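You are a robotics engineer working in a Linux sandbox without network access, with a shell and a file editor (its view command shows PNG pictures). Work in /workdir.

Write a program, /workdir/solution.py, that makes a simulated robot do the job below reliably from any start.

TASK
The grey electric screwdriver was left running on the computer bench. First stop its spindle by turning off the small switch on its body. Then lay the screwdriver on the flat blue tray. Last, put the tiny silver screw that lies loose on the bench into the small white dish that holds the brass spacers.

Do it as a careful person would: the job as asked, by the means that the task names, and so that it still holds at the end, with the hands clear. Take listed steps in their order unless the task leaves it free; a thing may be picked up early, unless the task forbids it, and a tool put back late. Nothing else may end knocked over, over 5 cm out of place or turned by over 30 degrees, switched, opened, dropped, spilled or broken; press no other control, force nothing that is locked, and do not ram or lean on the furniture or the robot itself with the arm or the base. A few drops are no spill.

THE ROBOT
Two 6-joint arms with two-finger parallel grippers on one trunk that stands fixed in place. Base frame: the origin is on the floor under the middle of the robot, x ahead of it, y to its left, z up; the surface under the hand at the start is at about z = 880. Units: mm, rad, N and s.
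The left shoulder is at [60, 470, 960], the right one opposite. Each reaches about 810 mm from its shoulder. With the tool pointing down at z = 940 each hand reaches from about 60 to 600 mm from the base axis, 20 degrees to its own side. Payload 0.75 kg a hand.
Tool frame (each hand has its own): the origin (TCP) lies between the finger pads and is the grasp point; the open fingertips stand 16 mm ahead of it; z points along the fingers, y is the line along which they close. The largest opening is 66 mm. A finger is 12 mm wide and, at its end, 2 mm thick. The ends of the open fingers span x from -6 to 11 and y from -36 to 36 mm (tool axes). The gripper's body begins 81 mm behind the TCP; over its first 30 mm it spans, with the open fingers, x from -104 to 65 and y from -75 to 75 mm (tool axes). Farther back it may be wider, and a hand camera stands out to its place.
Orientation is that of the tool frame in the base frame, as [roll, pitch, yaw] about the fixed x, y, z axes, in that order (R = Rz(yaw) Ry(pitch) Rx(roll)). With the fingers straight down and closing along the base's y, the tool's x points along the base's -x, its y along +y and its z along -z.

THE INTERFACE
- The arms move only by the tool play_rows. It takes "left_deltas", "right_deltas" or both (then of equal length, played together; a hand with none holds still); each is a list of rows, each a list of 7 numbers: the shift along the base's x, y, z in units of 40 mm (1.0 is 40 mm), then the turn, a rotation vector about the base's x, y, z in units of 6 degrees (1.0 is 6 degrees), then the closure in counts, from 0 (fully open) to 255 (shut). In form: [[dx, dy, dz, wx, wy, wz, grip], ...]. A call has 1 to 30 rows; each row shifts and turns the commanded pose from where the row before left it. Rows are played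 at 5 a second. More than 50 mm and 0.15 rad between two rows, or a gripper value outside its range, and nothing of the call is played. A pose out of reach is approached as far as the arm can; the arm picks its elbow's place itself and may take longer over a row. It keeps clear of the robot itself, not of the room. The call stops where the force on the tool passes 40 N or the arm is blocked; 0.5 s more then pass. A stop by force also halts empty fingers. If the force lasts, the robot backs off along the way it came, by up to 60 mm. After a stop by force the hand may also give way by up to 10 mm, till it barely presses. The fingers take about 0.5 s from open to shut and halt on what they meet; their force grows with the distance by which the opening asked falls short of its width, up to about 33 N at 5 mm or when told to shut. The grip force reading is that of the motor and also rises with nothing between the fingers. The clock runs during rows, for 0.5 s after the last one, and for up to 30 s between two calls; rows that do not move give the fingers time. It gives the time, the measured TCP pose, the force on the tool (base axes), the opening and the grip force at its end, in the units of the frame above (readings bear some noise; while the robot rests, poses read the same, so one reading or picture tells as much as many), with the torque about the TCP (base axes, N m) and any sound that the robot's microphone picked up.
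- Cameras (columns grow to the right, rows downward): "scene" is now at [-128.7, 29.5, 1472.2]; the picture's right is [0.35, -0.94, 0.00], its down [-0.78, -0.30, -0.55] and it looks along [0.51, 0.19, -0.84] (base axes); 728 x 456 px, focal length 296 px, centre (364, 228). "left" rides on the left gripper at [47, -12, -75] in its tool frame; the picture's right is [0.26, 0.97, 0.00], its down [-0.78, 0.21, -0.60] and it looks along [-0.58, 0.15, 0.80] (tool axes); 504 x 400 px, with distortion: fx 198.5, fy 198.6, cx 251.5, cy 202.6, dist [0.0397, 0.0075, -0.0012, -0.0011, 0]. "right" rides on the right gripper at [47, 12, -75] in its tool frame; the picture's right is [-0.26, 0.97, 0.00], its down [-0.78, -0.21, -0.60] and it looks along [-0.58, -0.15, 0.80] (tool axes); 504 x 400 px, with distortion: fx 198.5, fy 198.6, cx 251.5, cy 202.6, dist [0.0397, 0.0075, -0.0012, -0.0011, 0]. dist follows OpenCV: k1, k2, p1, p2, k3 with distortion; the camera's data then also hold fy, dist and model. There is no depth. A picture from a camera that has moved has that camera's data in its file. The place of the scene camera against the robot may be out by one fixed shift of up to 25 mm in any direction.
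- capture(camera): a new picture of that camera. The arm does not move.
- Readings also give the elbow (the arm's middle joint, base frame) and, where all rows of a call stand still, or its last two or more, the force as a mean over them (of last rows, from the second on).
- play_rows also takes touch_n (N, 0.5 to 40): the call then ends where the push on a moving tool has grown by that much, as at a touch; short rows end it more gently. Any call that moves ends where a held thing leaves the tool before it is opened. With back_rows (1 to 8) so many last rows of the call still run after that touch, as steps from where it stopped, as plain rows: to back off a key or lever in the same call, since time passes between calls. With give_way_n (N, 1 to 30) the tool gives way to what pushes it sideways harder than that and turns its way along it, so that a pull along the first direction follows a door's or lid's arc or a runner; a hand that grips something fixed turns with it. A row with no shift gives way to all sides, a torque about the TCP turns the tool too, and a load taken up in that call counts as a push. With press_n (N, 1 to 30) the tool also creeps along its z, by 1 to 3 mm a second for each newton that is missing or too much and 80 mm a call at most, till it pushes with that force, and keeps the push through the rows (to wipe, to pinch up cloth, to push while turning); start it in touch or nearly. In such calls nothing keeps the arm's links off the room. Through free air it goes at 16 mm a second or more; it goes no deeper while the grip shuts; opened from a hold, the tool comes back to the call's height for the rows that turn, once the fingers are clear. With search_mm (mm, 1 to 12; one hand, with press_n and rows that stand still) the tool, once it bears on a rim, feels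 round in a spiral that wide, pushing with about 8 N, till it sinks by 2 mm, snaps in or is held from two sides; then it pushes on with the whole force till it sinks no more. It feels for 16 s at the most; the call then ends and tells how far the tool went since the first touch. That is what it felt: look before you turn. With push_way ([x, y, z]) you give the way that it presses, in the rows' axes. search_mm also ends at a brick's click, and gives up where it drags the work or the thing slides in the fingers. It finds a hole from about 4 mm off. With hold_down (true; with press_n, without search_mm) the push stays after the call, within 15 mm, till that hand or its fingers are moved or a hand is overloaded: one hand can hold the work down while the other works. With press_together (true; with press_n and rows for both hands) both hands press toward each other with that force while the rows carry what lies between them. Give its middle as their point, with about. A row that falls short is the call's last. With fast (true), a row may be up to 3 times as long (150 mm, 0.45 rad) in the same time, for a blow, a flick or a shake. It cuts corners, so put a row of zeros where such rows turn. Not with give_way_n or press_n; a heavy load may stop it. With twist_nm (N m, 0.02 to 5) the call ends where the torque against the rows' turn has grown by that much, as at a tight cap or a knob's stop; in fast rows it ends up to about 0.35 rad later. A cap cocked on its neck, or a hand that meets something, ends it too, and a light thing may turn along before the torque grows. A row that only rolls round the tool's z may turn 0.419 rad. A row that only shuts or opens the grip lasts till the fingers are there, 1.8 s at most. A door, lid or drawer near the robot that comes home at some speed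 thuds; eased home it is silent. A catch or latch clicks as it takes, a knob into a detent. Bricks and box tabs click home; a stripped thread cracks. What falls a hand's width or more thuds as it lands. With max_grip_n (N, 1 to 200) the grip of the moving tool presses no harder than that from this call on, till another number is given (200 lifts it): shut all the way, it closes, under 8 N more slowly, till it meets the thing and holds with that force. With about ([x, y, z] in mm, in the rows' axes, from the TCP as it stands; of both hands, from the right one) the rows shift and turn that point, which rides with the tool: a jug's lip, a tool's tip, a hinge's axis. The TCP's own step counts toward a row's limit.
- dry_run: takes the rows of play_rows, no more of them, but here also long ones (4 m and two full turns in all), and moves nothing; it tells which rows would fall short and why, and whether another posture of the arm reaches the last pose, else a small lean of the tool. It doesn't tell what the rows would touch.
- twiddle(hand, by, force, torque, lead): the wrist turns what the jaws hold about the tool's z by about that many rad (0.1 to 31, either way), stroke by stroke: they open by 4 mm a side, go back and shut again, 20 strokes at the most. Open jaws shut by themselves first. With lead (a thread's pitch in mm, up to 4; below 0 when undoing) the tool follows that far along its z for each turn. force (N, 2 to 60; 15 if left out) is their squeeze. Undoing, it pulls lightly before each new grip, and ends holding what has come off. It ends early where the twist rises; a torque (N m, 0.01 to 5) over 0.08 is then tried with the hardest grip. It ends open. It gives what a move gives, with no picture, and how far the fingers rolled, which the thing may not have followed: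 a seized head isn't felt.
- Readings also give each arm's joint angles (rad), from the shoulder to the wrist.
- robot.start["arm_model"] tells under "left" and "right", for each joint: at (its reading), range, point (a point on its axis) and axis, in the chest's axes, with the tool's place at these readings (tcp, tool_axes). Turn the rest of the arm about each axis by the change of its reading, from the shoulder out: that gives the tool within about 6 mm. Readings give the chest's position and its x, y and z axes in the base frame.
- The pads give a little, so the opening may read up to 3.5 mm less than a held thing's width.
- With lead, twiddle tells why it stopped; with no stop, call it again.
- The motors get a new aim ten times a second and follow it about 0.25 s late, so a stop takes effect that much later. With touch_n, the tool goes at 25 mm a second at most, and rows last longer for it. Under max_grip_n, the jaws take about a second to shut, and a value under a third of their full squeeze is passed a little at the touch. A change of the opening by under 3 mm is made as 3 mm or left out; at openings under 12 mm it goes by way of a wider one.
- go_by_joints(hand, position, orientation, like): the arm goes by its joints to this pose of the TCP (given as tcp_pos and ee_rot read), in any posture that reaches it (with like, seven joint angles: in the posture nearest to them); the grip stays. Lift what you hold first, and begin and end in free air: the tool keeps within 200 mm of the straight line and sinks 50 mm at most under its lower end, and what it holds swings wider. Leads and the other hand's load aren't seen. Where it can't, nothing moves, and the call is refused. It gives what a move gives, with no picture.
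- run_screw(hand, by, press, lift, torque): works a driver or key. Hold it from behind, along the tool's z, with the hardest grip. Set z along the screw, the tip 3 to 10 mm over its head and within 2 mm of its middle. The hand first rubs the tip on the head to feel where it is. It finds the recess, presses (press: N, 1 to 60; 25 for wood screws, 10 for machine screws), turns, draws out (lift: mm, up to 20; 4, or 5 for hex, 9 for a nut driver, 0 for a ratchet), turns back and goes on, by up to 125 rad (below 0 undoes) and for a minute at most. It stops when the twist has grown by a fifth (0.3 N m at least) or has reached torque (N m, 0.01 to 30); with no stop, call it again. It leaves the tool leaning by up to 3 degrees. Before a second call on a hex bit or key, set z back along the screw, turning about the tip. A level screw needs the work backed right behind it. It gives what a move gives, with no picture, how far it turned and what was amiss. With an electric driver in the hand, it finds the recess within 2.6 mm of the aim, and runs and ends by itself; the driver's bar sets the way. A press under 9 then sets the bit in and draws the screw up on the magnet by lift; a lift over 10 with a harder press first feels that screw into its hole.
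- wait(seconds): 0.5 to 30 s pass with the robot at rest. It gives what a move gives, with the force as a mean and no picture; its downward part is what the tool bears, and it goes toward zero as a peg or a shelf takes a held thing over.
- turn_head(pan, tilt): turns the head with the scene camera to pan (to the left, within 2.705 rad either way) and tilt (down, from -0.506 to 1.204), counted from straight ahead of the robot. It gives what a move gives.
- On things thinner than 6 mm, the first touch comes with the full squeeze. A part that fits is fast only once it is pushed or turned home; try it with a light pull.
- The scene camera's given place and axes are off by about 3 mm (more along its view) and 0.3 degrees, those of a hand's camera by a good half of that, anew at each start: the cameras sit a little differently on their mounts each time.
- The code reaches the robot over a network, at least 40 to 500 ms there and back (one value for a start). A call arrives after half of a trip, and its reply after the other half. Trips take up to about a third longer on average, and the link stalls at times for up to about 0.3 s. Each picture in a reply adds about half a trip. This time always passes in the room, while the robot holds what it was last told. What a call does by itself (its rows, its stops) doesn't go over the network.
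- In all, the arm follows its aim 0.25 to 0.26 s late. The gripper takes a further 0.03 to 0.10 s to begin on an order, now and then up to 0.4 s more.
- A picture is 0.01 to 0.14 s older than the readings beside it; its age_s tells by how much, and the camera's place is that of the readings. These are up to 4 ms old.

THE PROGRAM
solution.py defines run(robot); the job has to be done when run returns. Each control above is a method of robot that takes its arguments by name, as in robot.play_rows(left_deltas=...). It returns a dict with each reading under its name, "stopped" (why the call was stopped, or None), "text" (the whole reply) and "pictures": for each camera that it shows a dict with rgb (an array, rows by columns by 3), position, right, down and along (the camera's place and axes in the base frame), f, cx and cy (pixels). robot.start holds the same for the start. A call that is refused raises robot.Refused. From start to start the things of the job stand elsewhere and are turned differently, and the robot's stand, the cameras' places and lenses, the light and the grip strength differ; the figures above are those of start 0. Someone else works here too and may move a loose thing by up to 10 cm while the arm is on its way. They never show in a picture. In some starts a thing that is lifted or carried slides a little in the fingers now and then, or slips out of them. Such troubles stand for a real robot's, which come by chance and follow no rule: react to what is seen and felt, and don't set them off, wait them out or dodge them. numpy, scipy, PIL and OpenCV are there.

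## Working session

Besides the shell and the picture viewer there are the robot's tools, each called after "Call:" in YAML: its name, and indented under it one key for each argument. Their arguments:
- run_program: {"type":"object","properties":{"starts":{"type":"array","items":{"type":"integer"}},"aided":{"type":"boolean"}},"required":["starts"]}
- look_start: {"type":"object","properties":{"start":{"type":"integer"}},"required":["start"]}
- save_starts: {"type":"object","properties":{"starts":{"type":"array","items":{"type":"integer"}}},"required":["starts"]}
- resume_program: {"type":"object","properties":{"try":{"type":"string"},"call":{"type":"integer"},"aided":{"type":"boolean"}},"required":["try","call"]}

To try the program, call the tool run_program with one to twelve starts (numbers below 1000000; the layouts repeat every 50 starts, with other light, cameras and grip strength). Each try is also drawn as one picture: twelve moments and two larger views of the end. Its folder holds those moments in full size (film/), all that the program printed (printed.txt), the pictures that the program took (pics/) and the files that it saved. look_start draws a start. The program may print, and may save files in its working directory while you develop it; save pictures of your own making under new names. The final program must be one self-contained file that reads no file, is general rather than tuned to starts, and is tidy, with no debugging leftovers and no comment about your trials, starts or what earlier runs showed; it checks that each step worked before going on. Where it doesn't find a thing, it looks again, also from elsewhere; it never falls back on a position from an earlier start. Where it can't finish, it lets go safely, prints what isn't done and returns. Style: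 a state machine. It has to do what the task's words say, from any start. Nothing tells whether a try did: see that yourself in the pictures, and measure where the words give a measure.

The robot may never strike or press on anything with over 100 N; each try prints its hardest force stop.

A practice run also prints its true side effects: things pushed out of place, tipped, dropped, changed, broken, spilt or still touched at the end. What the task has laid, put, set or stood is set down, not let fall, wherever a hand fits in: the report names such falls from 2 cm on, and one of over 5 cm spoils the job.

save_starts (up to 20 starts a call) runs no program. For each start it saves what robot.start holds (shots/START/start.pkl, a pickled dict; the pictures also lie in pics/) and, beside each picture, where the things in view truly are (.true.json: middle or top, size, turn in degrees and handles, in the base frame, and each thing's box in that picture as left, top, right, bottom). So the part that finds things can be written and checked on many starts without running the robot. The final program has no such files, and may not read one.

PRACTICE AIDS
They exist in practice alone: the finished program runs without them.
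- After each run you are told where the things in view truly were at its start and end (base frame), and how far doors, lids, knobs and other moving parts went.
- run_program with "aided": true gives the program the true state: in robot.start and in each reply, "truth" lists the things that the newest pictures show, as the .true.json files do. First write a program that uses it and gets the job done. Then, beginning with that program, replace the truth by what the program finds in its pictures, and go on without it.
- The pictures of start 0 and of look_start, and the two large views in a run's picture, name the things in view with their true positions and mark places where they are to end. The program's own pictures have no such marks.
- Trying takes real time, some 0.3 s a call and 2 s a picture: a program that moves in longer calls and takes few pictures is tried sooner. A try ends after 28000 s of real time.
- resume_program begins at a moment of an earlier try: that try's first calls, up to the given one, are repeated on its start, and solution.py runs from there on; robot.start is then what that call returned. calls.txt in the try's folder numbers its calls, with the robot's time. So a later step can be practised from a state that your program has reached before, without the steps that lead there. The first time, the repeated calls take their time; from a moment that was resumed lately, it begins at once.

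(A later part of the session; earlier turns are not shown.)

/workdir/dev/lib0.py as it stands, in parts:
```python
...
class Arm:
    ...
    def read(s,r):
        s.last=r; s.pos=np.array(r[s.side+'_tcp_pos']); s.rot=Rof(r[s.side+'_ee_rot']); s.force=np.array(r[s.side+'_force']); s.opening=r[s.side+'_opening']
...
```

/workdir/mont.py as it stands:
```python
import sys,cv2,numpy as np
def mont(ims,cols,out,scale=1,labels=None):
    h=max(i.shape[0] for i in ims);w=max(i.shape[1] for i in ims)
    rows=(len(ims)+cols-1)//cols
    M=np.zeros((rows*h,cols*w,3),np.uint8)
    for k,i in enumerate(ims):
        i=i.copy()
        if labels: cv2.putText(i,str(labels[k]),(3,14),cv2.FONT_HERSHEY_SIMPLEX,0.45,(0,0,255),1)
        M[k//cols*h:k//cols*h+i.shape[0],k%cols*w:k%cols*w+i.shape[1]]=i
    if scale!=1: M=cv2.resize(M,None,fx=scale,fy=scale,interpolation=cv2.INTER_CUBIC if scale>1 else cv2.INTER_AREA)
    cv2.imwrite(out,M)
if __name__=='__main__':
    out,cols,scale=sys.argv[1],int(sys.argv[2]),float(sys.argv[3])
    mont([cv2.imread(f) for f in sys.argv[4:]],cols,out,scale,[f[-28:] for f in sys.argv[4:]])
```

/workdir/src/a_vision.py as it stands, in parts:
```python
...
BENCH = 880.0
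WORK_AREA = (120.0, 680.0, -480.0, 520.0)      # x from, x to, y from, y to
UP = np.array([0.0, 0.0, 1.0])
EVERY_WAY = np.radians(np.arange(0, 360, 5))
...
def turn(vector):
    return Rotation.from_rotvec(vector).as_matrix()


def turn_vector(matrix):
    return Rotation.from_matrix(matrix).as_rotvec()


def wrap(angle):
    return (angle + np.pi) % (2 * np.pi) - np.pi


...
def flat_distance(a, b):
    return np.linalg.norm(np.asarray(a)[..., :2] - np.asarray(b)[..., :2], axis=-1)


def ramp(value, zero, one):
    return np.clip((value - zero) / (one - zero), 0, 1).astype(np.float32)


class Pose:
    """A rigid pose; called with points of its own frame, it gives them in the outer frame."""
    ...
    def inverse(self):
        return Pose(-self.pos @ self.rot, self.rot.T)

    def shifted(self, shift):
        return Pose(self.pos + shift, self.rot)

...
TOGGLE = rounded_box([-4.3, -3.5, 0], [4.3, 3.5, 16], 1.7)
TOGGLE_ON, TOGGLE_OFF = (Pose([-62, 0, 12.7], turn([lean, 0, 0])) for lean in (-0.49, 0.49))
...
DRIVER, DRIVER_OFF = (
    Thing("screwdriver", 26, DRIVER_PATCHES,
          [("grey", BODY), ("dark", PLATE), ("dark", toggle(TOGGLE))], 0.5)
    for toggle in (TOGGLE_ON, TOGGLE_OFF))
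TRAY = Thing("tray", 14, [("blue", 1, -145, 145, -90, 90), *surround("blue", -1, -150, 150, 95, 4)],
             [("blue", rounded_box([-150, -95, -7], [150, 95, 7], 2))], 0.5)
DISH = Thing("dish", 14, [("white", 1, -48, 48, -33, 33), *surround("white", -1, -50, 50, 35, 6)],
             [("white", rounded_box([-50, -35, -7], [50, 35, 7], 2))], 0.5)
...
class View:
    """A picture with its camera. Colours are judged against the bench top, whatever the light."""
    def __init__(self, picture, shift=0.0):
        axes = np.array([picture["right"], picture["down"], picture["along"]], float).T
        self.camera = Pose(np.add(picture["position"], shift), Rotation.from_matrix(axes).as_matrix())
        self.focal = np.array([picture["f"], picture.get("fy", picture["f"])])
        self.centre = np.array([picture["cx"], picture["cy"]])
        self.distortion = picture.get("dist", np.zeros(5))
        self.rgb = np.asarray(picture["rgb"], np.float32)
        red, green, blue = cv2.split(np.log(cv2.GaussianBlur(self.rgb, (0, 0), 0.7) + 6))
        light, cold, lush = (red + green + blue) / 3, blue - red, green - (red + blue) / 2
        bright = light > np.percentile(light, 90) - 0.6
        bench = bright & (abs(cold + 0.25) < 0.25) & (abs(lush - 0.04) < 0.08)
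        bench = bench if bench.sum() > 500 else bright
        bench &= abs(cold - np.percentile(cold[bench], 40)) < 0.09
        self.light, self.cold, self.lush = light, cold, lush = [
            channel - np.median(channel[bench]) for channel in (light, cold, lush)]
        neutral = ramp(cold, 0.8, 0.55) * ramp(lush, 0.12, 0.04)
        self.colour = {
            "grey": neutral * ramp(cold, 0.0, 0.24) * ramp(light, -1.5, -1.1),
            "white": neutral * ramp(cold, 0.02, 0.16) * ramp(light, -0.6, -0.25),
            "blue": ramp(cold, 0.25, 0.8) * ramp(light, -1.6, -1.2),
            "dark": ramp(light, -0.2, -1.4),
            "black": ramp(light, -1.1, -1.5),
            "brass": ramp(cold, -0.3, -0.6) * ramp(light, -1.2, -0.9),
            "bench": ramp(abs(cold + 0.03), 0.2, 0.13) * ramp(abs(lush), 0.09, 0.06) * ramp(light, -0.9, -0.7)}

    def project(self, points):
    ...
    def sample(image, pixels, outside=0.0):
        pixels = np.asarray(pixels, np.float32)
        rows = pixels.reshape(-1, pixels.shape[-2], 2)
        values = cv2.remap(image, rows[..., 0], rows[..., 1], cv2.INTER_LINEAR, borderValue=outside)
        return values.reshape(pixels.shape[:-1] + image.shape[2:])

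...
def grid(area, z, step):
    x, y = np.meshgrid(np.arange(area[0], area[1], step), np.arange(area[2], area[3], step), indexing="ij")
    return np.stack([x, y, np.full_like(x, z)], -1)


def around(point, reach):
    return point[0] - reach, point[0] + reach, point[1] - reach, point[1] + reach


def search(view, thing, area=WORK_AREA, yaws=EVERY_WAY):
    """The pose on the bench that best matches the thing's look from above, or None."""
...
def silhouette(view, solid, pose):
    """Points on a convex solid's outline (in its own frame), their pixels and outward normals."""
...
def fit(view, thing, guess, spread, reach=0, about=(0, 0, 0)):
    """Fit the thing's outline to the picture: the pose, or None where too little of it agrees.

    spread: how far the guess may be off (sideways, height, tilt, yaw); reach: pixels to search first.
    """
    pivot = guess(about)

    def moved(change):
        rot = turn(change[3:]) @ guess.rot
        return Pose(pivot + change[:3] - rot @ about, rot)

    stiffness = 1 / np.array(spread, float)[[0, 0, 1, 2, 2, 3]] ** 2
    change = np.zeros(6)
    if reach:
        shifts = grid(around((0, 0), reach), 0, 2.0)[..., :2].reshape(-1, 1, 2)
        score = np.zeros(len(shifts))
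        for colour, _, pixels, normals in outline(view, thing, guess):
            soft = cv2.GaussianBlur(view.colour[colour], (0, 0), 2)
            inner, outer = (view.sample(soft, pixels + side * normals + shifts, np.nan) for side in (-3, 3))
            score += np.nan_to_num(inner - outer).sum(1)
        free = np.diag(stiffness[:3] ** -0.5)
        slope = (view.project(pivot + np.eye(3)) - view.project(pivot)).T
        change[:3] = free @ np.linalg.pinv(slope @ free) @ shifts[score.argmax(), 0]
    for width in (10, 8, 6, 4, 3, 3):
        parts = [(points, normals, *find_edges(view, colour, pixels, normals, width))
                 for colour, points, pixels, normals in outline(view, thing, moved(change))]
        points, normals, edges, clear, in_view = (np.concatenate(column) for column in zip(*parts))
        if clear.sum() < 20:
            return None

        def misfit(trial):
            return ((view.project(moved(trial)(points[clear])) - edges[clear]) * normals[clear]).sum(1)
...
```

```bash
cd /workdir; cat > src/b_arm.py <<'E'


# ---------------------------------------------------------------- the arms

class Trouble(Exception):
    """A step did not go as planned; the job takes stock and goes on from there."""


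def hand_pose(pos, yaw, lean=(0.0, 0.0)):
    """Fingers down, camera on the side away from yaw; the hand then leans by the flat vector lean."""
    return Pose(pos, turn([-lean[1], lean[0], 0]) @ turn(yaw * UP) @ np.diag([-1.0, 1.0, -1.0]))


def yaw_and_lean(rot):
    back = -rot[:, 2]
    lean = back[:2] / np.sinc(np.arccos(np.clip(back[2], -1, 1)) / np.pi)
    upright = turn([lean[1], -lean[0], 0]) @ rot
    return np.arctan2(-upright[1, 0], -upright[0, 0]), lean


def backed(pose, distance):
    """The hand's pose drawn back along its fingers."""
    return pose.shifted(-distance * pose.rot[:, 2])


class Rig:
    """The robot, its latest readings and the number of clicks that it has heard."""

    def __init__(self, robot):
        self.robot, self.readings, self.clicks = robot, robot.start, 0

    def call(self, control, **arguments):
        try:
            self.readings = getattr(self.robot, control)(**arguments)
        except self.robot.Refused as refusal:
            raise Trouble(f"a move was refused: {refusal}")
        self.clicks += "click" in str(self.readings.get("heard"))
        return self.readings["stopped"]

    def look(self, camera, shift=0.0):
        return View(self.robot.capture(camera=camera)["pictures"][camera], shift)


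class Arm:
    """One arm. Its joints are soft, so every move is reckoned from where the hand has got to."""

    def __init__(self, rig, side):
        self.rig, self.side, self.closure = rig, side, 0.0
        outward = 1 if side == "left" else -1
        self.shoulder = np.add(rig.readings["chest position"], [60, 470 * outward, 0])
        self.rest = hand_pose([280, 420 * outward, BENCH + 270], 0.0)

    @property
    def pose(self):
        readings = self.rig.readings
        return Pose(readings[self.side + "_tcp_pos"],
                    Rotation.from_euler("xyz", readings[self.side + "_ee_rot"]).as_matrix())

    @property
    def opening(self):
        return self.rig.readings[self.side + "_opening"]

    def look(self):
        return self.rig.look(self.side)

    def bearing(self, points):
        away = points - self.shoulder
        return np.arctan2(away[..., 1], away[..., 0])

    def strain(self, pos, rot):
        """How awkward it is to have the TCP at pos (one point or many); infinite out of reach."""
        wrist = pos - WRIST * rot[:, 2]
        stretch = np.linalg.norm(wrist - self.shoulder, axis=-1)
        roll = abs(wrap(yaw_and_lean(rot)[0] - self.bearing(wrist)))
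        cost = (np.maximum(stretch - 530, 0) / 20) ** 2 + np.maximum(roll - 2.4, 0) * 3
        return np.where((stretch < 580) & (stretch > 250) & (roll < 2.95), cost, np.inf)

    def play(self, shifts, turns=None, **options):
        turns = np.zeros_like(shifts) if turns is None else turns
        rows = np.c_[np.divide(shifts, 40), np.degrees(turns) / 6, np.full(len(shifts), self.closure)]
        for first in range(0, len(rows), 30):
            stopped = self.rig.call("play_rows", **{self.side + "_deltas": rows[first:first + 30].tolist()}, **options)
            if stopped:
                raise Trouble(f"the {self.side} arm stopped: {stopped}")

    def move(self, goal, within=None, stride=30.0):
        """Go straight to the pose; then, if asked, creep on till the readings are within so many mm."""
        ends = []
        for pose in (self.pose, goal):
            yaw, lean = yaw_and_lean(pose.rot)
            bearing = self.bearing(backed(pose, WRIST).pos)
            ends.append(np.r_[pose.pos, bearing + wrap(yaw - bearing), lean])
        way = ends[1] - ends[0]
        count = int(max(np.linalg.norm(way[:3]) / stride, (abs(way[3]) + np.linalg.norm(way[4:])) / 0.13)) + 1
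        path = [hand_pose(at[:3], at[3], at[4:]) for at in np.linspace(*ends, count + 1)]
        self.play(np.diff([pose.pos for pose in path], axis=0),
                  [turn_vector(after.rot @ before.rot.T) for before, after in zip(path, path[1:])])
        for _ in range(10 if within else 0):
            error = goal.pos - self.pose.pos
            if np.linalg.norm(error) < within:
                break
            if np.linalg.norm(error) > 35:
                raise Trouble(f"the {self.side} arm fell short")
            self.play([error])

    def lift(self, height, within=None):
        self.move(self.pose.shifted(height * UP), within, stride=15)

    def set_jaws(self, opening):
        self.closure = 255 * (1 - opening / 66)
        self.play(np.zeros((1, 3)))

    def touch_down(self, force):
        """Sink until the hand, or what it holds, bears on the surface."""
        self.play(np.zeros((10, 3)), press_n=force, push_way=[0, 0, -1])

    def park(self):
        if np.linalg.norm(self.pose.pos - self.rest.pos) > 25:
            if self.pose.pos[2] < BENCH + 100:
                self.lift(BENCH + 120 - self.pose.pos[2])
            self.move(self.rest, stride=40)
E
cat > src/c_plan.py <<'E'


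# ---------------------------------------------------------------- planning for the screwdriver

GRIP_POINT = np.array([-20.0, 0.0, 7.0])        # the TCP on the screwdriver, near its middle of mass
FOOTPRINT = np.array([[x, y, 0] for x in (-92, 50) for y in (-13, 13)] + [[93, 0, 0]], float)
SPINE = np.array([[x, 0, 0] for x in range(-80, 81, 20)], float)
ROLLS = (0.0, -0.15, 0.15, -0.3, 0.3)
SWITCH_GRIPS = [hand_pose(GRIP_POINT, 0.0, (pitch, 0)) for pitch in (0.25, 0.12, 0.0)]
CARRY_GRIPS = [hand_pose(GRIP_POINT, yaw, (pitch, 0))
               for yaw in (0.0, np.pi) for pitch in (0.0, 0.2, -0.2, 0.4, -0.4, 0.6, -0.6)]
PUSHER_LEAN = 0.98


def rolled(angle):
    return Pose([0, 0, 0], turn([angle, 0, 0]))


def grip_cost(arm, spots, rot, grip, roll):
    """The cost of holding the screwdriver so, with its origin at the spots and turned by rot."""
    hand = Pose([0, 0, 0], rot) @ rolled(roll) @ grip
    pitch = np.linalg.norm(yaw_and_lean(grip.rot)[1])
    return arm.strain(spots + hand.pos, hand.rot) + 20 * roll ** 2 + 25 * max(pitch - 0.25, 0) ** 2


def cheapest(options):
    """Of (cost, ...) options, the cheapest that can be done, or None."""
    best = min(options, key=lambda option: option[0], default=None)
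    return best if best and np.isfinite(best[0]) else None


def plan_lay(arm, grip, tray):
    """(cost, the screwdriver's pose) for laying it well inside the tray, or None."""
    spots = grid((-120, 121, -60, 61), 0.0, 10.0).reshape(-1, 3)
    reach = np.vstack([FOOTPRINT, GRIP_POINT + [0, 22, 0], GRIP_POINT - [0, 22, 0]])
    options = []
    for yaw in EVERY_WAY[::3]:
        corners = spots[:, None] + reach @ turn(yaw * UP).T
        margin = (np.array([146, 91]) - abs(corners[..., :2])).min((1, 2))
        if margin.max() < 14:
            continue
        places, rot = tray(spots[margin >= 14]) + 10 * UP, tray.rot @ turn(yaw * UP)
        tightness = (np.maximum(45 - margin[margin >= 14], 0) / 15) ** 2 + flat_distance(places, tray.pos) / 200
        twist = 0.3 * abs(wrap(yaw_and_lean(rot @ grip.rot)[0] - yaw_and_lean(arm.pose.rot)[0]))
        for roll in ROLLS:
            cost = grip_cost(arm, places, rot, grip, roll) + tightness + twist
            options.append((cost.min(), Pose(places[cost.argmin()], rot) @ rolled(roll)))
    return cheapest(options)


def plan_pick(arms, grips, driver, then=lambda arm, grip: (0,)):
    """(cost, arm, grip, roll) for taking the screwdriver so that the next step can be done, or None."""
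    options = []
    for arm in arms:
        for rank, grip in enumerate(grips):
            pick = cheapest([(grip_cost(arm, driver.pos, driver.rot, grip, roll), roll) for roll in ROLLS])
            sequel = pick and then(arm, grip)
            if sequel:
                options.append((pick[0] + sequel[0] + 2 * rank / len(grips), arm, grip, pick[1]))
    return cheapest(options)


class FreeSpace:
    """How far each place is from anything but bare bench top."""
    STEP = 4.0

    def __init__(self, view, driver):
        self.points = grid(WORK_AREA, BENCH, self.STEP)
        local = driver.inverse()(self.points)
        vacated = (abs(local[..., 0] - 5) < 120) & (abs(local[..., 1]) < 40)
        self.bare = (view.at("bench", self.points) > 0.5) | vacated

    def room(self, spots, rot, things):
        """The least room round the screwdriver's axis at these spots, with the things where they now are."""
        bare = self.bare.copy()
        for pose, half in things:
            bare &= (abs(pose.inverse()(self.points)[..., :2]) > half).any(-1)
        distance = cv2.distanceTransform(bare.astype(np.uint8), cv2.DIST_L2, 5) * self.STEP
        cells = ((spots[:, None] + SPINE @ rot.T)[..., :2] - self.points[0, 0, :2]) / self.STEP
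        return View.sample(distance, cells[..., ::-1]).min(1)
E
cat > src/d_job.py <<'E'


# ---------------------------------------------------------------- the job

class Job:
    """A state machine: each state does one step, checks it, and returns the next state."""

    def __init__(self, robot):
        self.rig = Rig(robot)
        self.arms = [Arm(self.rig, side) for side in ("left", "right")]
        self.scene_shift = np.zeros(3)       # puts the scene camera right, as the hands have found it
        self.holder = self.grip = None       # the arm with the screwdriver, and its pose on it
        self.clicks_when_off = None
        self.laid = self.screw_in = False

    @property
    def switched_off(self):
        return self.clicks_when_off == self.rig.clicks

    def other(self, arm):
        return self.arms[arm is self.arms[0]]

    def run(self):
        state, troubles = self.survey, 0
        while state:
            print("STATE", state.__name__, self.rig.readings["clock"])  # DBG
            try:
                state = state()
            except Trouble as trouble:
                print(trouble)
                troubles += 1
                state = self.recover if troubles < 3 else None

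    def recover(self):
        return None

    def locate(self, view, thing):
        """A thing's pose on the bench by the scene camera, or None."""
        rough = search(view, thing)
        fine = rough and fit(view, thing, rough, (10, 8, 1e-3, 0.1))
        if not fine:
            return rough
        ray = fine.pos - view.camera.pos
        return fine.shifted(ray * (rough.pos[2] - fine.pos[2]) / ray[2])

    def survey(self):
        for arm in self.arms:
            arm.park()
        self.rig.call("turn_head", pan=0.15, tilt=0.87)
        view = self.rig.look("scene", self.scene_shift)
        self.driver, self.tray, self.dish = (self.locate(view, thing) for thing in (DRIVER, TRAY, DISH))
        if not (self.driver and self.tray and self.dish):
            raise Trouble("not all things are in sight")
        corners = (self.tray.inverse() @ self.driver)(FOOTPRINT)
        self.laid = self.switched_off and (abs(corners[:, :2]) < [147, 92]).all()
        if self.laid:
            return None
        self.free = FreeSpace(view, self.driver)
        return self.take_driver

    def plan_driver_pick(self, arms):
        if self.switched_off:
            plan = plan_pick(arms, CARRY_GRIPS, self.driver, lambda arm, grip: plan_lay(arm, grip, self.tray))
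        else:
            plan = plan_pick(arms, SWITCH_GRIPS, self.driver)
        return plan or plan_pick(arms, CARRY_GRIPS, self.driver)

    def take_driver(self):
        plan = self.plan_driver_pick(self.arms)
        if not plan:
            raise Trouble("the screwdriver is out of reach")
        cost, arm, grip, roll = plan
        print("pick", arm.side, cost, yaw_and_lean(grip.rot), roll)  # DBG
        model = DRIVER_OFF if self.switched_off else DRIVER
        arm.set_jaws(66)
        driver = self.driver
        hover = backed(driver @ rolled(roll) @ grip, 110)
        arm.move(hover.shifted([-50, 0, 30]))
        arm.move(hover)
        view = arm.look()
        rough = search(view, model, around(driver.pos, 200), driver.yaw + np.radians(np.arange(-30, 31, 5)))
        driver = rough and fit(view, model, rough, (15, 10, 0.06, 0.08), 20)
        by_scene = self.locate(self.rig.look("scene", self.scene_shift), DRIVER)
        if not driver or by_scene and flat_distance(by_scene.pos, self.driver.pos) > 25:
            raise Trouble("the screwdriver is not where it was")
        first = driver
        for distance in (60, 32):
            arm.move(backed(driver @ rolled(roll) @ grip, distance), within=4 if distance > 40 else 2)
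            before, driver = driver, fit(arm.look(), model, driver, (8, 8, 0.04, 0.05), 20, GRIP_POINT)
            if not driver or flat_distance(driver.pos, before.pos) > 12:
                raise Trouble("the screwdriver has moved")
            print("fit", driver.pos - before.pos, np.degrees(driver.tilt), fit.info)  # DBG
            arm.set_jaws(40)
        if by_scene:
            self.scene_shift[:2] += (driver.pos - by_scene.pos)[:2]
        for distance in (14, 0):
            arm.move(backed(driver @ rolled(roll) @ grip, distance), within=1.5, stride=10)
        self.grip = rolled(-roll) @ driver.inverse() @ arm.pose
        arm.set_jaws(0)
        print("grip", arm.opening, self.grip.pos, self.scene_shift)  # DBG
        if not 21 < arm.opening < 30:
            raise Trouble("the fingers missed the screwdriver")
        self.holder = arm
        self.carry_height = arm.pose.pos[2] - self.grip.pos[2] + 34
        arm.lift(34, within=3)
        if self.switched_off:
            return self.lay_driver
        return self.switch_off if any(grip is option for option in SWITCH_GRIPS) else self.pass_driver

    @property
    def held(self):
        return self.holder.pose @ self.grip.inverse()

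    def carry(self, driver):
        """Bring the screwdriver, low over the bench, to above this pose."""
        arm = self.holder
        goal = Pose([*driver.pos[:2], self.carry_height], driver.rot) @ self.grip
        start = arm.pose
        if start.pos[0] > goal.pos[0] + 40:
            arm.move(start.shifted([goal.pos[0] - start.pos[0], 0, 0]), stride=18)
        arm.move(goal, within=4, stride=18)
        if arm.opening < 21:
            raise Trouble("the screwdriver slipped out")

    def look_at_held(self):
        """Look through the holding hand's camera, and note how the screwdriver now sits in the fingers."""
        view = self.holder.look()
        seen = fit(view, DRIVER_OFF if self.switched_off else DRIVER, self.held, (4, 3, 0.08, 0.04), 0, GRIP_POINT)
        print("held", seen and (self.held.inverse() @ seen).pos, seen and np.degrees(turn_vector(self.held.rot.T @ seen.rot)), fit.info)  # DBG
        if seen:
            self.grip = seen.inverse() @ self.holder.pose
        return view

    def room(self, spots, rot):
        return self.free.room(spots, rot, [(self.tray, (150, 95)), (self.dish, (50, 35))])

    def switch_off(self):
        holder, pusher = self.holder, self.other(self.holder)
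        self.look_at_held()
        spots = grid((260, 441, -300, 301), self.carry_height, 15.0).reshape(-1, 3)
        push = hand_pose([-68, -4, 30], 0.0, (-PUSHER_LEAN, 0))
        options = []
        for yaw in EVERY_WAY:
            rot = turn(yaw * UP)
            skew = abs(wrap(pusher.bearing(spots) - yaw))
            if skew.min() < 0.1:
                wrists = spots + rot @ backed(push, WRIST).pos
                cost = (grip_cost(holder, spots, rot, self.grip, 0.0) + np.where(skew < 0.1, 0, np.inf)
                        + ((np.linalg.norm(wrists - pusher.shoulder, axis=1) - 525) / 25) ** 2
                        + np.maximum(35 - self.room(spots, rot), 0) / 10 + flat_distance(spots, self.held.pos) / 100)
                options.append((cost.min(), Pose(spots[cost.argmin()], rot)))
        cost, place = cheapest(options)
        print("present", cost, place.pos, np.degrees(place.yaw))  # DBG
        self.carry(place)
        self.look_at_held()
        pusher.set_jaws(44)
        watch = push.shifted([-14, 0, 30])
        pusher.move(self.held @ watch.shifted([-30, 0, 60]), stride=35)
        pusher.move(self.held @ watch, within=4)
        driver = self.held
        for attempt in range(4):
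            view = pusher.look()
            fits = [fit(view, model, driver, (10, 10, 0.05, 0.05), 40, TOGGLE_ON.pos) for model in (DRIVER,)]
            driver = fits[0]
            print("air fit", fit.info, driver and (self.held.inverse() @ driver).pos)  # DBG
            if not driver:
                raise Trouble("the switch is not in sight")
            lean = toggle_lean(view, driver)
            print("lean", lean)  # DBG
            if lean < -0.2:
                break
            in_holder = holder.pose.inverse() @ driver
            pusher.move(driver @ push.shifted([-3, 0, 8]), within=2, stride=12)
            pusher.move(driver @ push, within=1.5, stride=12)
            clicks = self.rig.clicks
            for step in range(30):
                driver = holder.pose @ in_holder
                at = driver.inverse()(pusher.pose.pos)
                print(at, driver.rot.T @ self.rig.readings[pusher.side + "_force"], swstate())  # DBG
                if self.rig.clicks > clicks or at[1] < -28:
                    break
                pusher.play([driver.rot @ [0.7 * (push.pos[0] - at[0]), -4, 0.7 * (push.pos[2] - at[2])]])
            pusher.move(driver @ watch.shifted([0, -6, 0]), stride=12)
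            pusher.move(holder.pose @ in_holder @ watch, within=4)
            driver = holder.pose @ in_holder
        else:
            raise Trouble("the switch did not go over")
        self.clicks_when_off = self.rig.clicks
        pusher.move(driver @ watch.shifted([-30, 0, 60]))
        pusher.park()
        return self.lay_driver

    def set_driver_down(self):
        arm = self.holder
        print("before", arm.pose.pos)  # DBG
        arm.touch_down(4)
        print("touch", arm.pose.pos, self.rig.readings["text"][-200:], swstate())  # DBG
        arm.set_jaws(42)
        self.holder = None
        arm.move(backed(arm.pose, 60), stride=12)

    def lay_driver(self):
        arm = self.holder
        self.look_at_held()
        for _ in range(4):
            self.tray = self.locate(self.rig.look("scene", self.scene_shift), TRAY) or self.tray
            plan = plan_lay(arm, self.grip, self.tray)
            if not plan:
                return self.pass_driver
            print("lay", plan[0], plan[1].pos, np.degrees(plan[1].yaw), np.degrees(plan[1].tilt))  # DBG
            on_tray = self.tray.inverse() @ plan[1]
            self.carry(plan[1])
            seen = fit(self.look_at_held(), TRAY, self.tray, (10, 8, 0.05, 0.05), 24)
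            print("tray", seen and seen.pos - self.tray.pos, fit.info)  # DBG
            if seen:
                self.carry(seen @ on_tray)
                self.set_driver_down()
                return self.survey
        raise Trouble("the tray is not under the hand")

    def pass_driver(self):
        """Put the screwdriver down on bare bench where the next step can take it."""
        spots = grid((240, 481, -300, 401), BENCH + 13, 12.0).reshape(-1, 3)
        if self.switched_off:
            takers = [(arm, grip, plan[0]) for arm in self.arms for grip in CARRY_GRIPS
                      for plan in [plan_lay(arm, grip, self.tray)] if plan]
        else:
            takers = [(arm, grip, 0) for arm in self.arms for grip in SWITCH_GRIPS]
        options = []
        for yaw in EVERY_WAY[::2]:
            rot = turn(yaw * UP)
            room = self.room(spots, rot)
            taking = np.min([grip_cost(arm, spots, rot, grip, 0.0) + cost for arm, grip, cost in takers], 0, initial=np.inf)
            cost = (grip_cost(self.holder, spots, rot, self.grip, 0.0) + taking + flat_distance(spots, self.held.pos) / 200
                    + np.where(room > 28, np.maximum(55 - room, 0) / 6, np.inf))
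            options.append((cost.min(), Pose(spots[cost.argmin()], rot)))
        plan = cheapest(options)
        if not plan:
            raise Trouble("there is no room to pass the screwdriver to the other hand")
        print("pass", plan[0], plan[1].pos, np.degrees(plan[1].yaw))  # DBG
        self.carry(plan[1])
        self.set_driver_down()
        return self.survey


def toggle_lean(view, driver):
    """Above zero where the toggle is seen on its on side, below zero where on its off side."""
    core = grid((-3, 3.1, -1.5, 1.6), 0.0, 1.5).reshape(-1, 3)
    core = np.vstack([core + z * UP for z in (8, 10, 12, 14)])
    on, off = (view.at("dark", (driver @ toggle)(core)).mean() for toggle in (TOGGLE_ON, TOGGLE_OFF))
    return on - off


def run(robot):
    Job(robot).run()
E
sed -i 's/^UP = np.array(\[0.0, 0.0, 1.0\])/WRIST = 200.0                                   # from the TCP back to the wrist\nUP = np.array([0.0, 0.0, 1.0])/' src/a_vision.py
cat > src/z_debug.py <<'E'


# ======== development only
import pickle as _pickle, traceback as _tb
np.set_printoptions(precision=1, suppress=True, linewidth=200, legacy='1.25')
_LOG = []; _P = [None]
class _Proxy:
    def __init__(s, r): s.r = r; s.start = r.start; s.Refused = r.Refused; s.last = r.start; s.n = 0; s.truth = {}
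    def __getattr__(s, name):
        def f(**k):
            out = getattr(s.r, name)(**k); s.n += 1
            if name == 'capture':
                c = k['camera']
                for t in out.get('truth') or []: s.truth[t['name']] = t
                _LOG.append(dict(tag=_tb.extract_stack()[-3].name + '/' + _tb.extract_stack()[-4].name, n=s.n, side=c, pic=out['pictures'][c], truth=out.get('truth'), read={k: v for k, v in s.last.items() if k not in ('truth', 'pictures', 'arm_model')}))
            else:
                s.last = out
                if out.get('heard'): print('   heard', out['heard'], 'call', s.n)
                if out.get('stopped'): print('   stopped', out['stopped'], 'call', s.n)
            return out
        return f
def swstate():
    return ''
_run = run
def run(robot):
    _P[0] = p = _Proxy(robot)
    try: _run(p)
    finally:
        print('calls', p.n, 'pics', len(_LOG), 'clock', p.last['clock'])
        _pickle.dump(_LOG, open('log.pkl', 'wb'))
E
cat > build.sh <<'E'
cd /workdir; cat src/a_vision.py src/b_arm.py src/c_plan.py src/d_job.py src/z_debug.py > solution.py; python3 -c "import solution"
E
sh build.sh
```

```text
(no output)
```

Call:
run_program:
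  starts: [2]
  aided: true

```text
start 2: the program ran to its end; ended at 60 s after 49 calls; force stops 0; side effects: none; picture: runs/009_start2/film.png
truly, at the start (base frame, mm): electric screwdriver switch middle [432.0, 101.0, 912.0], turned to 28.0 degrees (shut -28.0, open 28.0); electric screwdriver middle [439.0, 163.0, 893.0], turned 86.0 degrees; repair tray middle [314.0, -121.0, 887.0], turned 7.0 degrees; hex screw middle [279.0, 326.0, 884.0], turned -70.0 degrees; parts dish middle [287.0, 96.0, 887.0], turned -39.0 degrees; patch cable middle [330.0, 430.0, 883.0]; laptop service hatch middle [390.0, -392.0, 912.0], turned to -0.0 degrees (shut 0.0, open 110.0); laptop base middle [398.0, -430.0, 895.0], turned -90.0 degrees; network plug middle [477.0, 370.0, 886.0], turned -90.0 degrees; brass board spacer middle [305.0, 101.0, 887.0], turned 14.0 degrees; cable lug middle [550.0, 320.0, 887.0], turned 90.0 degrees; network plug middle [477.0, 490.0, 886.0], turned -90.0 degrees; crimping press lever middle [621.0, 180.0, 1087.0], turned to -0.0 degrees (shut 0.0, open 50.0); brass board spacer middle [307.0, 71.0, 887.0], turned 37.0 degrees; cable tester power switch middle [634.0, 387.0, 923.0], turned to -28.0 degrees (shut -28.0, open 28.0); crimping press middle [618.0, 180.0, 945.0], turned -90.0 degrees
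truly, at the end (base frame, mm): electric screwdriver switch middle [232.0, -109.0, 916.0], turned to 28.0 degrees (shut -28.0, open 28.0); electric screwdriver middle [292.0, -90.0, 897.0], turned 21.0 degrees; repair tray middle [312.0, -116.0, 887.0], turned 6.0 degrees; parts dish middle [287.0, 96.0, 887.0], turned -39.0 degrees; laptop service hatch middle [390.0, -392.0, 912.0], turned to -0.0 degrees (shut 0.0, open 110.0); patch cable middle [330.0, 430.0, 883.0]; laptop base middle [398.0, -430.0, 895.0], turned -90.0 degrees; network plug middle [477.0, 370.0, 886.0], turned -90.0 degrees; network plug middle [477.0, 490.0, 886.0], turned -90.0 degrees; hard disk middle [300.0, 730.0, 965.0], turned -90.0 degrees; hard disk middle [375.0, 730.0, 965.0], turned -90.0 degrees; cable lug middle [550.0, 320.0, 887.0], turned 90.0 degrees; disk rack middle [338.0, 730.0, 911.0], turned -90.0 degrees; crimping press lever middle [621.0, 180.0, 1087.0], turned to -0.0 degrees (shut 0.0, open 50.0)
truly, parts that move: electric screwdriver switch turns from -28 (shut) to 28 (open) degrees: 28 at the start, 28 to 28 on the way, 28 at the end; laptop service hatch turns from 0 (shut) to 110 (open) degrees: -0 at the start, -0 to -0 on the way, -0 at the end; crimping press lever turns from 0 (shut) to 50 (open) degrees: -0 at the start, -0 to -0 on the way, -0 at the end; cable tester power switch turns from -28 (shut) to 28 (open) degrees: -28 at the start, -28 to -28 on the way, -28 at the end
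STATE survey 0.0
STATE take_driver 3.5
pick left 7.703719777548943e-32 (-0.0, array([ 0.3, -0. ])) 0.0
fit [-0.4  0.4  1. ] 2.4705497737055344 (146, 163, 189)
fit [-0.4  0.  -0.2] 2.215732272007009 (168, 205, 236)
grip 25.6 [-19.8  -0.2   7.7] [14.6 11.4  0. ]
STATE switch_off 25.5
held [-0.1 -0.4  2.2] [-1.6 -0.1 -0.1] (163, 240, 315)
present 0.23064586355603864 [425. 180. 925.] 65.0
held [ 0.6  0.7 -0.3] [ 2.4  1.3 -0.1] (210, 247, 319)
air fit (111, 123, 175) [ -8.9 -15.7  -1.4]
lean -0.30140114
STATE lay_driver 38.9
held [ 0.2 -0.4 -0.3] [ 1.2 -0.3  0.1] (204, 240, 313)
lay 4.003120728553165 [290.6 -88.  897. ] 21.925299073251512 17.187479077527083
held [ 0.7 -0.6  1.1] [-4.4  0.9  0.4] (187, 228, 320)
tray [ 5.7 -2.9 -0.5] (129, 167, 400)
before [276.3 -96.4 929.1]
touch [276.9 -98.  905.7]  1260.8]
left joints allow a turn about the tool's z of: [4.363, -1.571]
chest position: [0.1, 0.1, 960.1]
chest axes: [[1.0, 0.0, 0.0], [0.0, 1.0, 0.0], [0.0, 0.0, 1.0]]
head pan, tilt: [0.15, 0.867] 
STATE survey 53.0
calls 49 pics 12 clock 59.9
```

```bash
cd /workdir; cat > sl.py <<'E'
import pickle,sys,glob,cv2
from mont import mont
def rd(d): return sorted(glob.glob(f'runs/{d}*'))[-1] if not d.startswith('s') else sorted(glob.glob(f'runs/*_start{d[1:]}'))[-1]
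def load(d): return pickle.load(open(rd(d)+'/log.pkl','rb'))
if __name__=='__main__':
    d,sel,cols,sc=sys.argv[1],sys.argv[2],int(sys.argv[3]),float(sys.argv[4]);ims=[];lab=[]
    for dd in d.split(','):
      for i,e in enumerate(load(dd)):
        if sel=='all' or (sel=='hand' and e['side']!='scene') or str(i) in sel.split(',') or any(t in e['tag'] for t in sel.split(',') if not t.isdigit()):
            ims.append(e['pic']['rgb'][:,:,::-1]);lab.append(f"{dd} {i} {e['tag']} n{e['n']}")
    mont(ims,cols,'v/a.png',sc,lab)
E
python3 sl.py 009 hand 3 1
```

```text
(no output)
```

View /workdir/v/a.png

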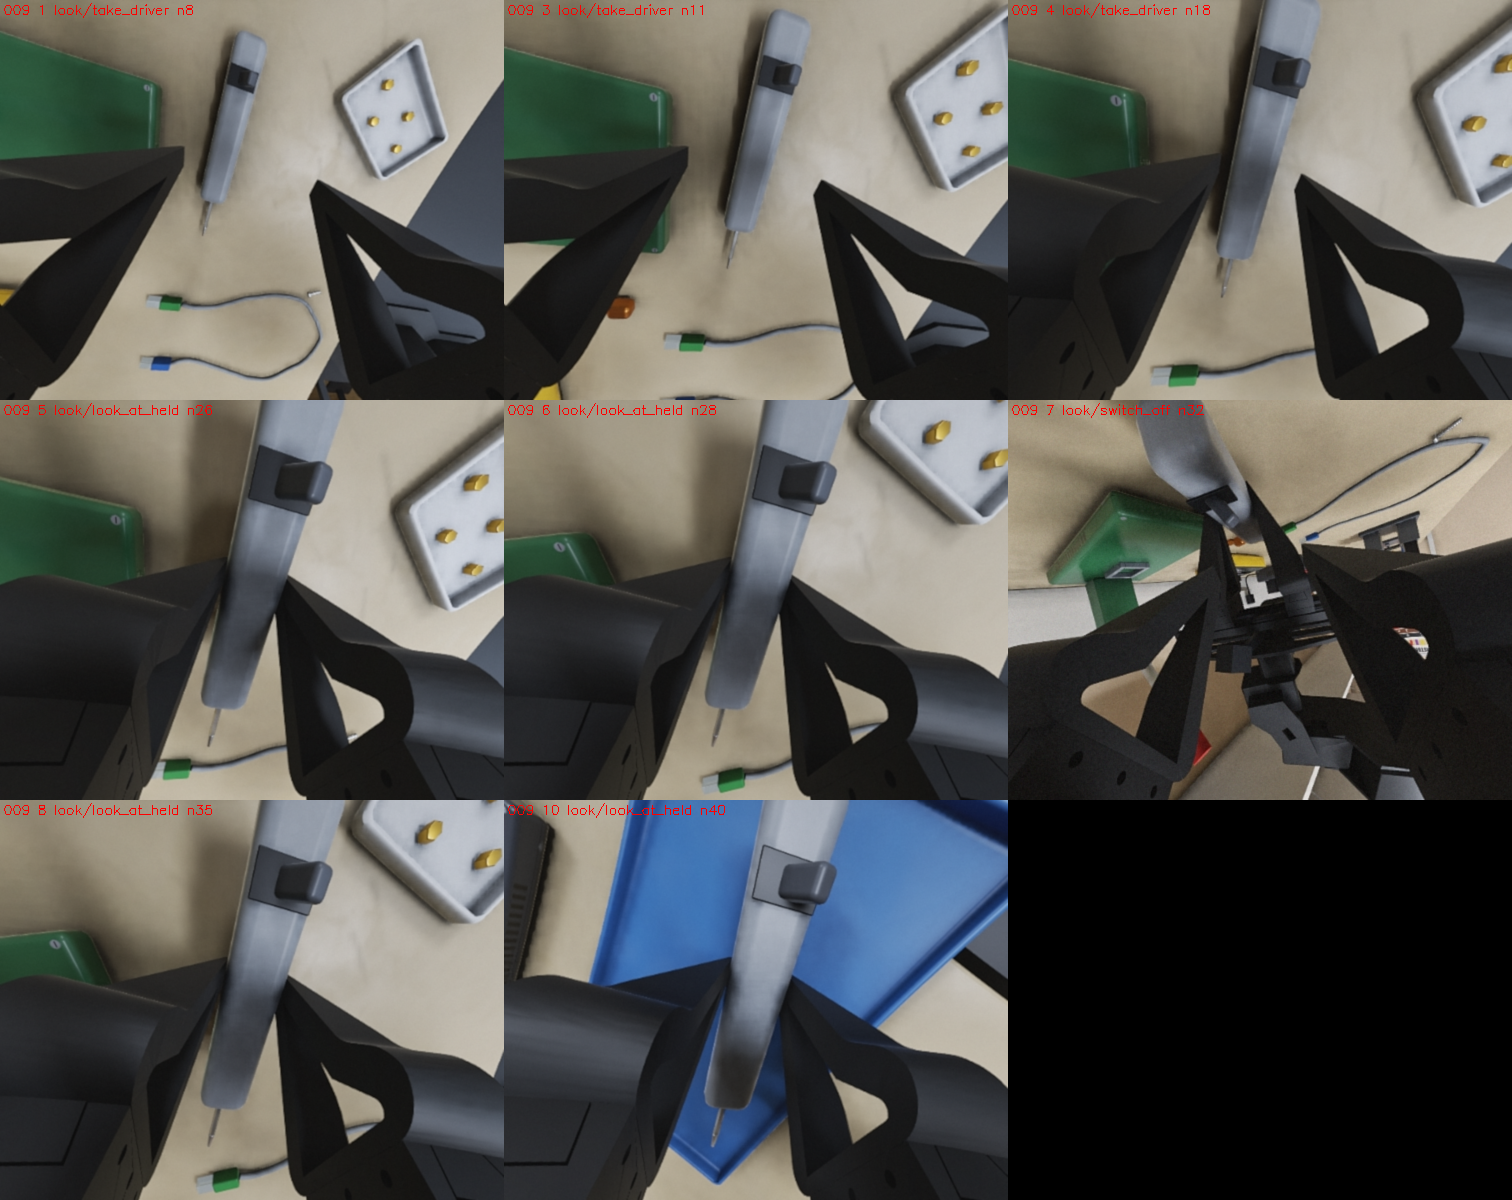

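View /workdir/runs/009_start2/film.png

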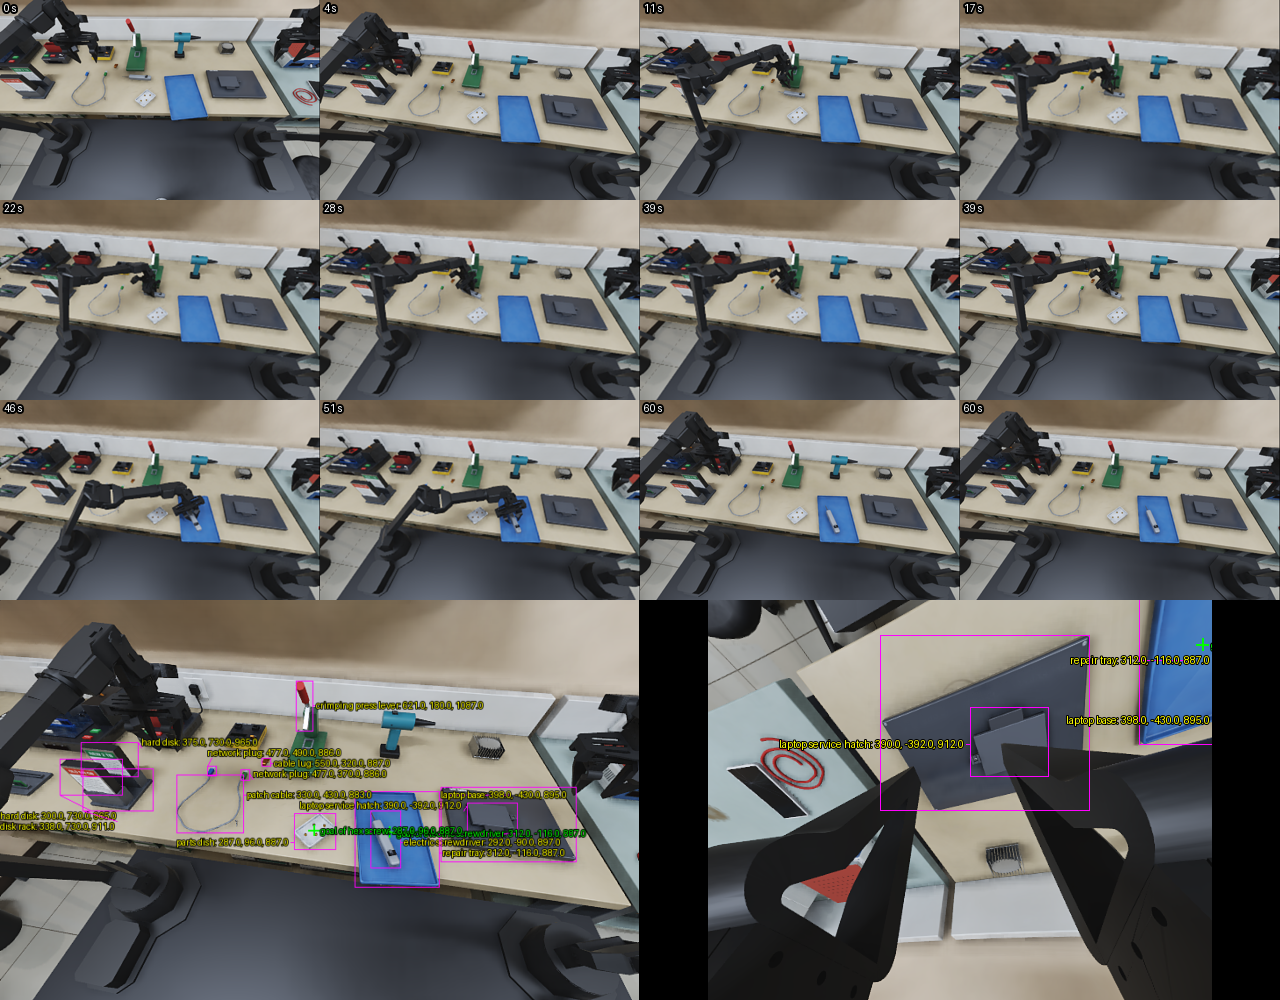

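```bash
cd /workdir; python3 - <<'E'
s=open('src/a_vision.py').read()
s=s.replace('''    spread: how far the guess may be off (sideways, height, tilt, yaw); reach: pixels to search first.
''','''    spread: how far the guess may be off along and round its own axes; reach: pixels to search first.
''')
s=s.replace('''    pivot = guess(about)

    def moved(change):
        rot = turn(change[3:]) @ guess.rot
        return Pose(pivot + change[:3] - rot @ about, rot)

    stiffness = 1 / np.array(spread, float)[[0, 0, 1, 2, 2, 3]] ** 2
''','''    def moved(change):
        rot = turn(change[3:])
        return guess @ Pose(about + change[:3] - rot @ about, rot)

    stiffness = 1 / np.array(spread, float) ** 2
''')
s=s.replace('''        free = np.diag(stiffness[:3] ** -0.5)
        slope = (view.project(pivot + np.eye(3)) - view.project(pivot)).T
        change[:3] = free @ np.linalg.pinv(slope @ free) @ shifts[score.argmax(), 0]
''','''        slope = (view.project(guess(about + np.eye(3))) - view.project(guess(about))).T
        change[:3] = spread[:3] * (np.linalg.pinv(slope * spread[:3]) @ shifts[score.argmax(), 0])
''')
s=s.replace('"dark": ramp(light, -0.2, -1.4)','"dark": ramp(light, 0.1, -1.3)')
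s+='''

def toggle_lean(view, driver):
    """Above zero where the toggle's outline shows on its on side, below zero where on its off side."""
    scores = []
    for toggle in (TOGGLE_ON, TOGGLE_OFF):
        _, pixels, normals = silhouette(view, toggle(TOGGLE), driver)
        offsets = np.arange(-4.0, 4.1, 1.0)
        profile = view.sample(view.light, pixels[:, None] + offsets[:, None] * normals[:, None])
        scores.append(ramp(abs(profile[:, 2:] - profile[:, :-2]).max(1), 0.05, 0.2).mean())
    toggle_lean.info = scores
    return scores[0] - scores[1]
'''
open('src/a_vision.py','w').write(s)
s=open('src/d_job.py').read()
s=s[:s.index('def toggle_lean')]+s[s.index('def run(robot)'):]
s=s.replace('(10, 8, 1e-3, 0.1)','(10, 10, 8, 1e-3, 1e-3, 0.1)').replace('(15, 10, 0.06, 0.08)','(15, 15, 10, 0.06, 0.06, 0.08)').replace('(8, 8, 0.04, 0.05)','(8, 8, 8, 0.04, 0.04, 0.05)')
s=s.replace('(4, 3, 0.08, 0.04)','(4, 1, 3, 0.004, 0.08, 0.01)').replace('(10, 8, 0.05, 0.05)','(10, 10, 8, 0.05, 0.05, 0.05)')
a=s.index('        self.carry(place)\n');b=s.index('    def set_driver_down')
s=s[:a]+'''        self.carry(place)
        watch = push.shifted([-20, 0, 28])
        for attempt in range(4):
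            lean = toggle_lean(self.look_at_held(), self.held)
            print("lean", lean, toggle_lean.info)  # DBG
            if lean < -0.1:
                break
            if not attempt:
                pusher.set_jaws(44)
                pusher.move(self.held @ watch.shifted([-30, 0, 60]), stride=35)
                driver = self.held
            for stance, within, reach in ((watch, 5, 44), (watch, 2.5, 12), (push.shifted([-6, 0, 12]), 2, 8)):
                pusher.move(driver @ stance, within, stride=20)
                before, driver = driver, fit(pusher.look(), DRIVER, driver, (10, 10, 10, 0.05, 0.05, 0.05), reach, TOGGLE_ON.pos)
                if not driver:
                    raise Trouble("the switch is not in sight")
                print("air fit", fit.info, before.inverse()(driver(TOGGLE_ON.pos)) - TOGGLE_ON.pos, np.degrees(turn_vector(before.rot.T @ driver.rot)))  # DBG
            in_holder = holder.pose.inverse() @ driver
            pusher.move(driver @ push, within=1.5, stride=12)
            clicks = self.rig.clicks
            for step in range(30):
                driver = holder.pose @ in_holder
                at = driver.inverse()(pusher.pose.pos)
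                print(at, driver.rot.T @ self.rig.readings[pusher.side + "_force"], holder.opening)  # DBG
                if self.rig.clicks > clicks or at[1] < -28:
                    break
                pusher.play([driver.rot @ [0.7 * (push.pos[0] - at[0]), -4, 0.7 * (push.pos[2] - at[2])]])
            pusher.move(driver @ watch, stride=12)
            driver = holder.pose @ in_holder
        else:
            raise Trouble("the switch did not go over")
        self.clicks_when_off = self.rig.clicks
        if attempt:
            pusher.move(driver @ watch.shifted([-30, 0, 60]))
            pusher.park()
        return self.lay_driver

'''+s[b:]
s=s.replace('''        print("touch", arm.pose.pos, self.rig.readings["text"][-200:], swstate())  # DBG
''','''        print("touch", arm.pose.pos)  # DBG
''').replace('''        arm.move(backed(arm.pose, 60), stride=12)''','''        print("open", arm.pose.pos)  # DBG
        arm.lift(60)''')
open('src/d_job.py','w').write(s)
E
sh build.sh
```

```text
(no output)
```

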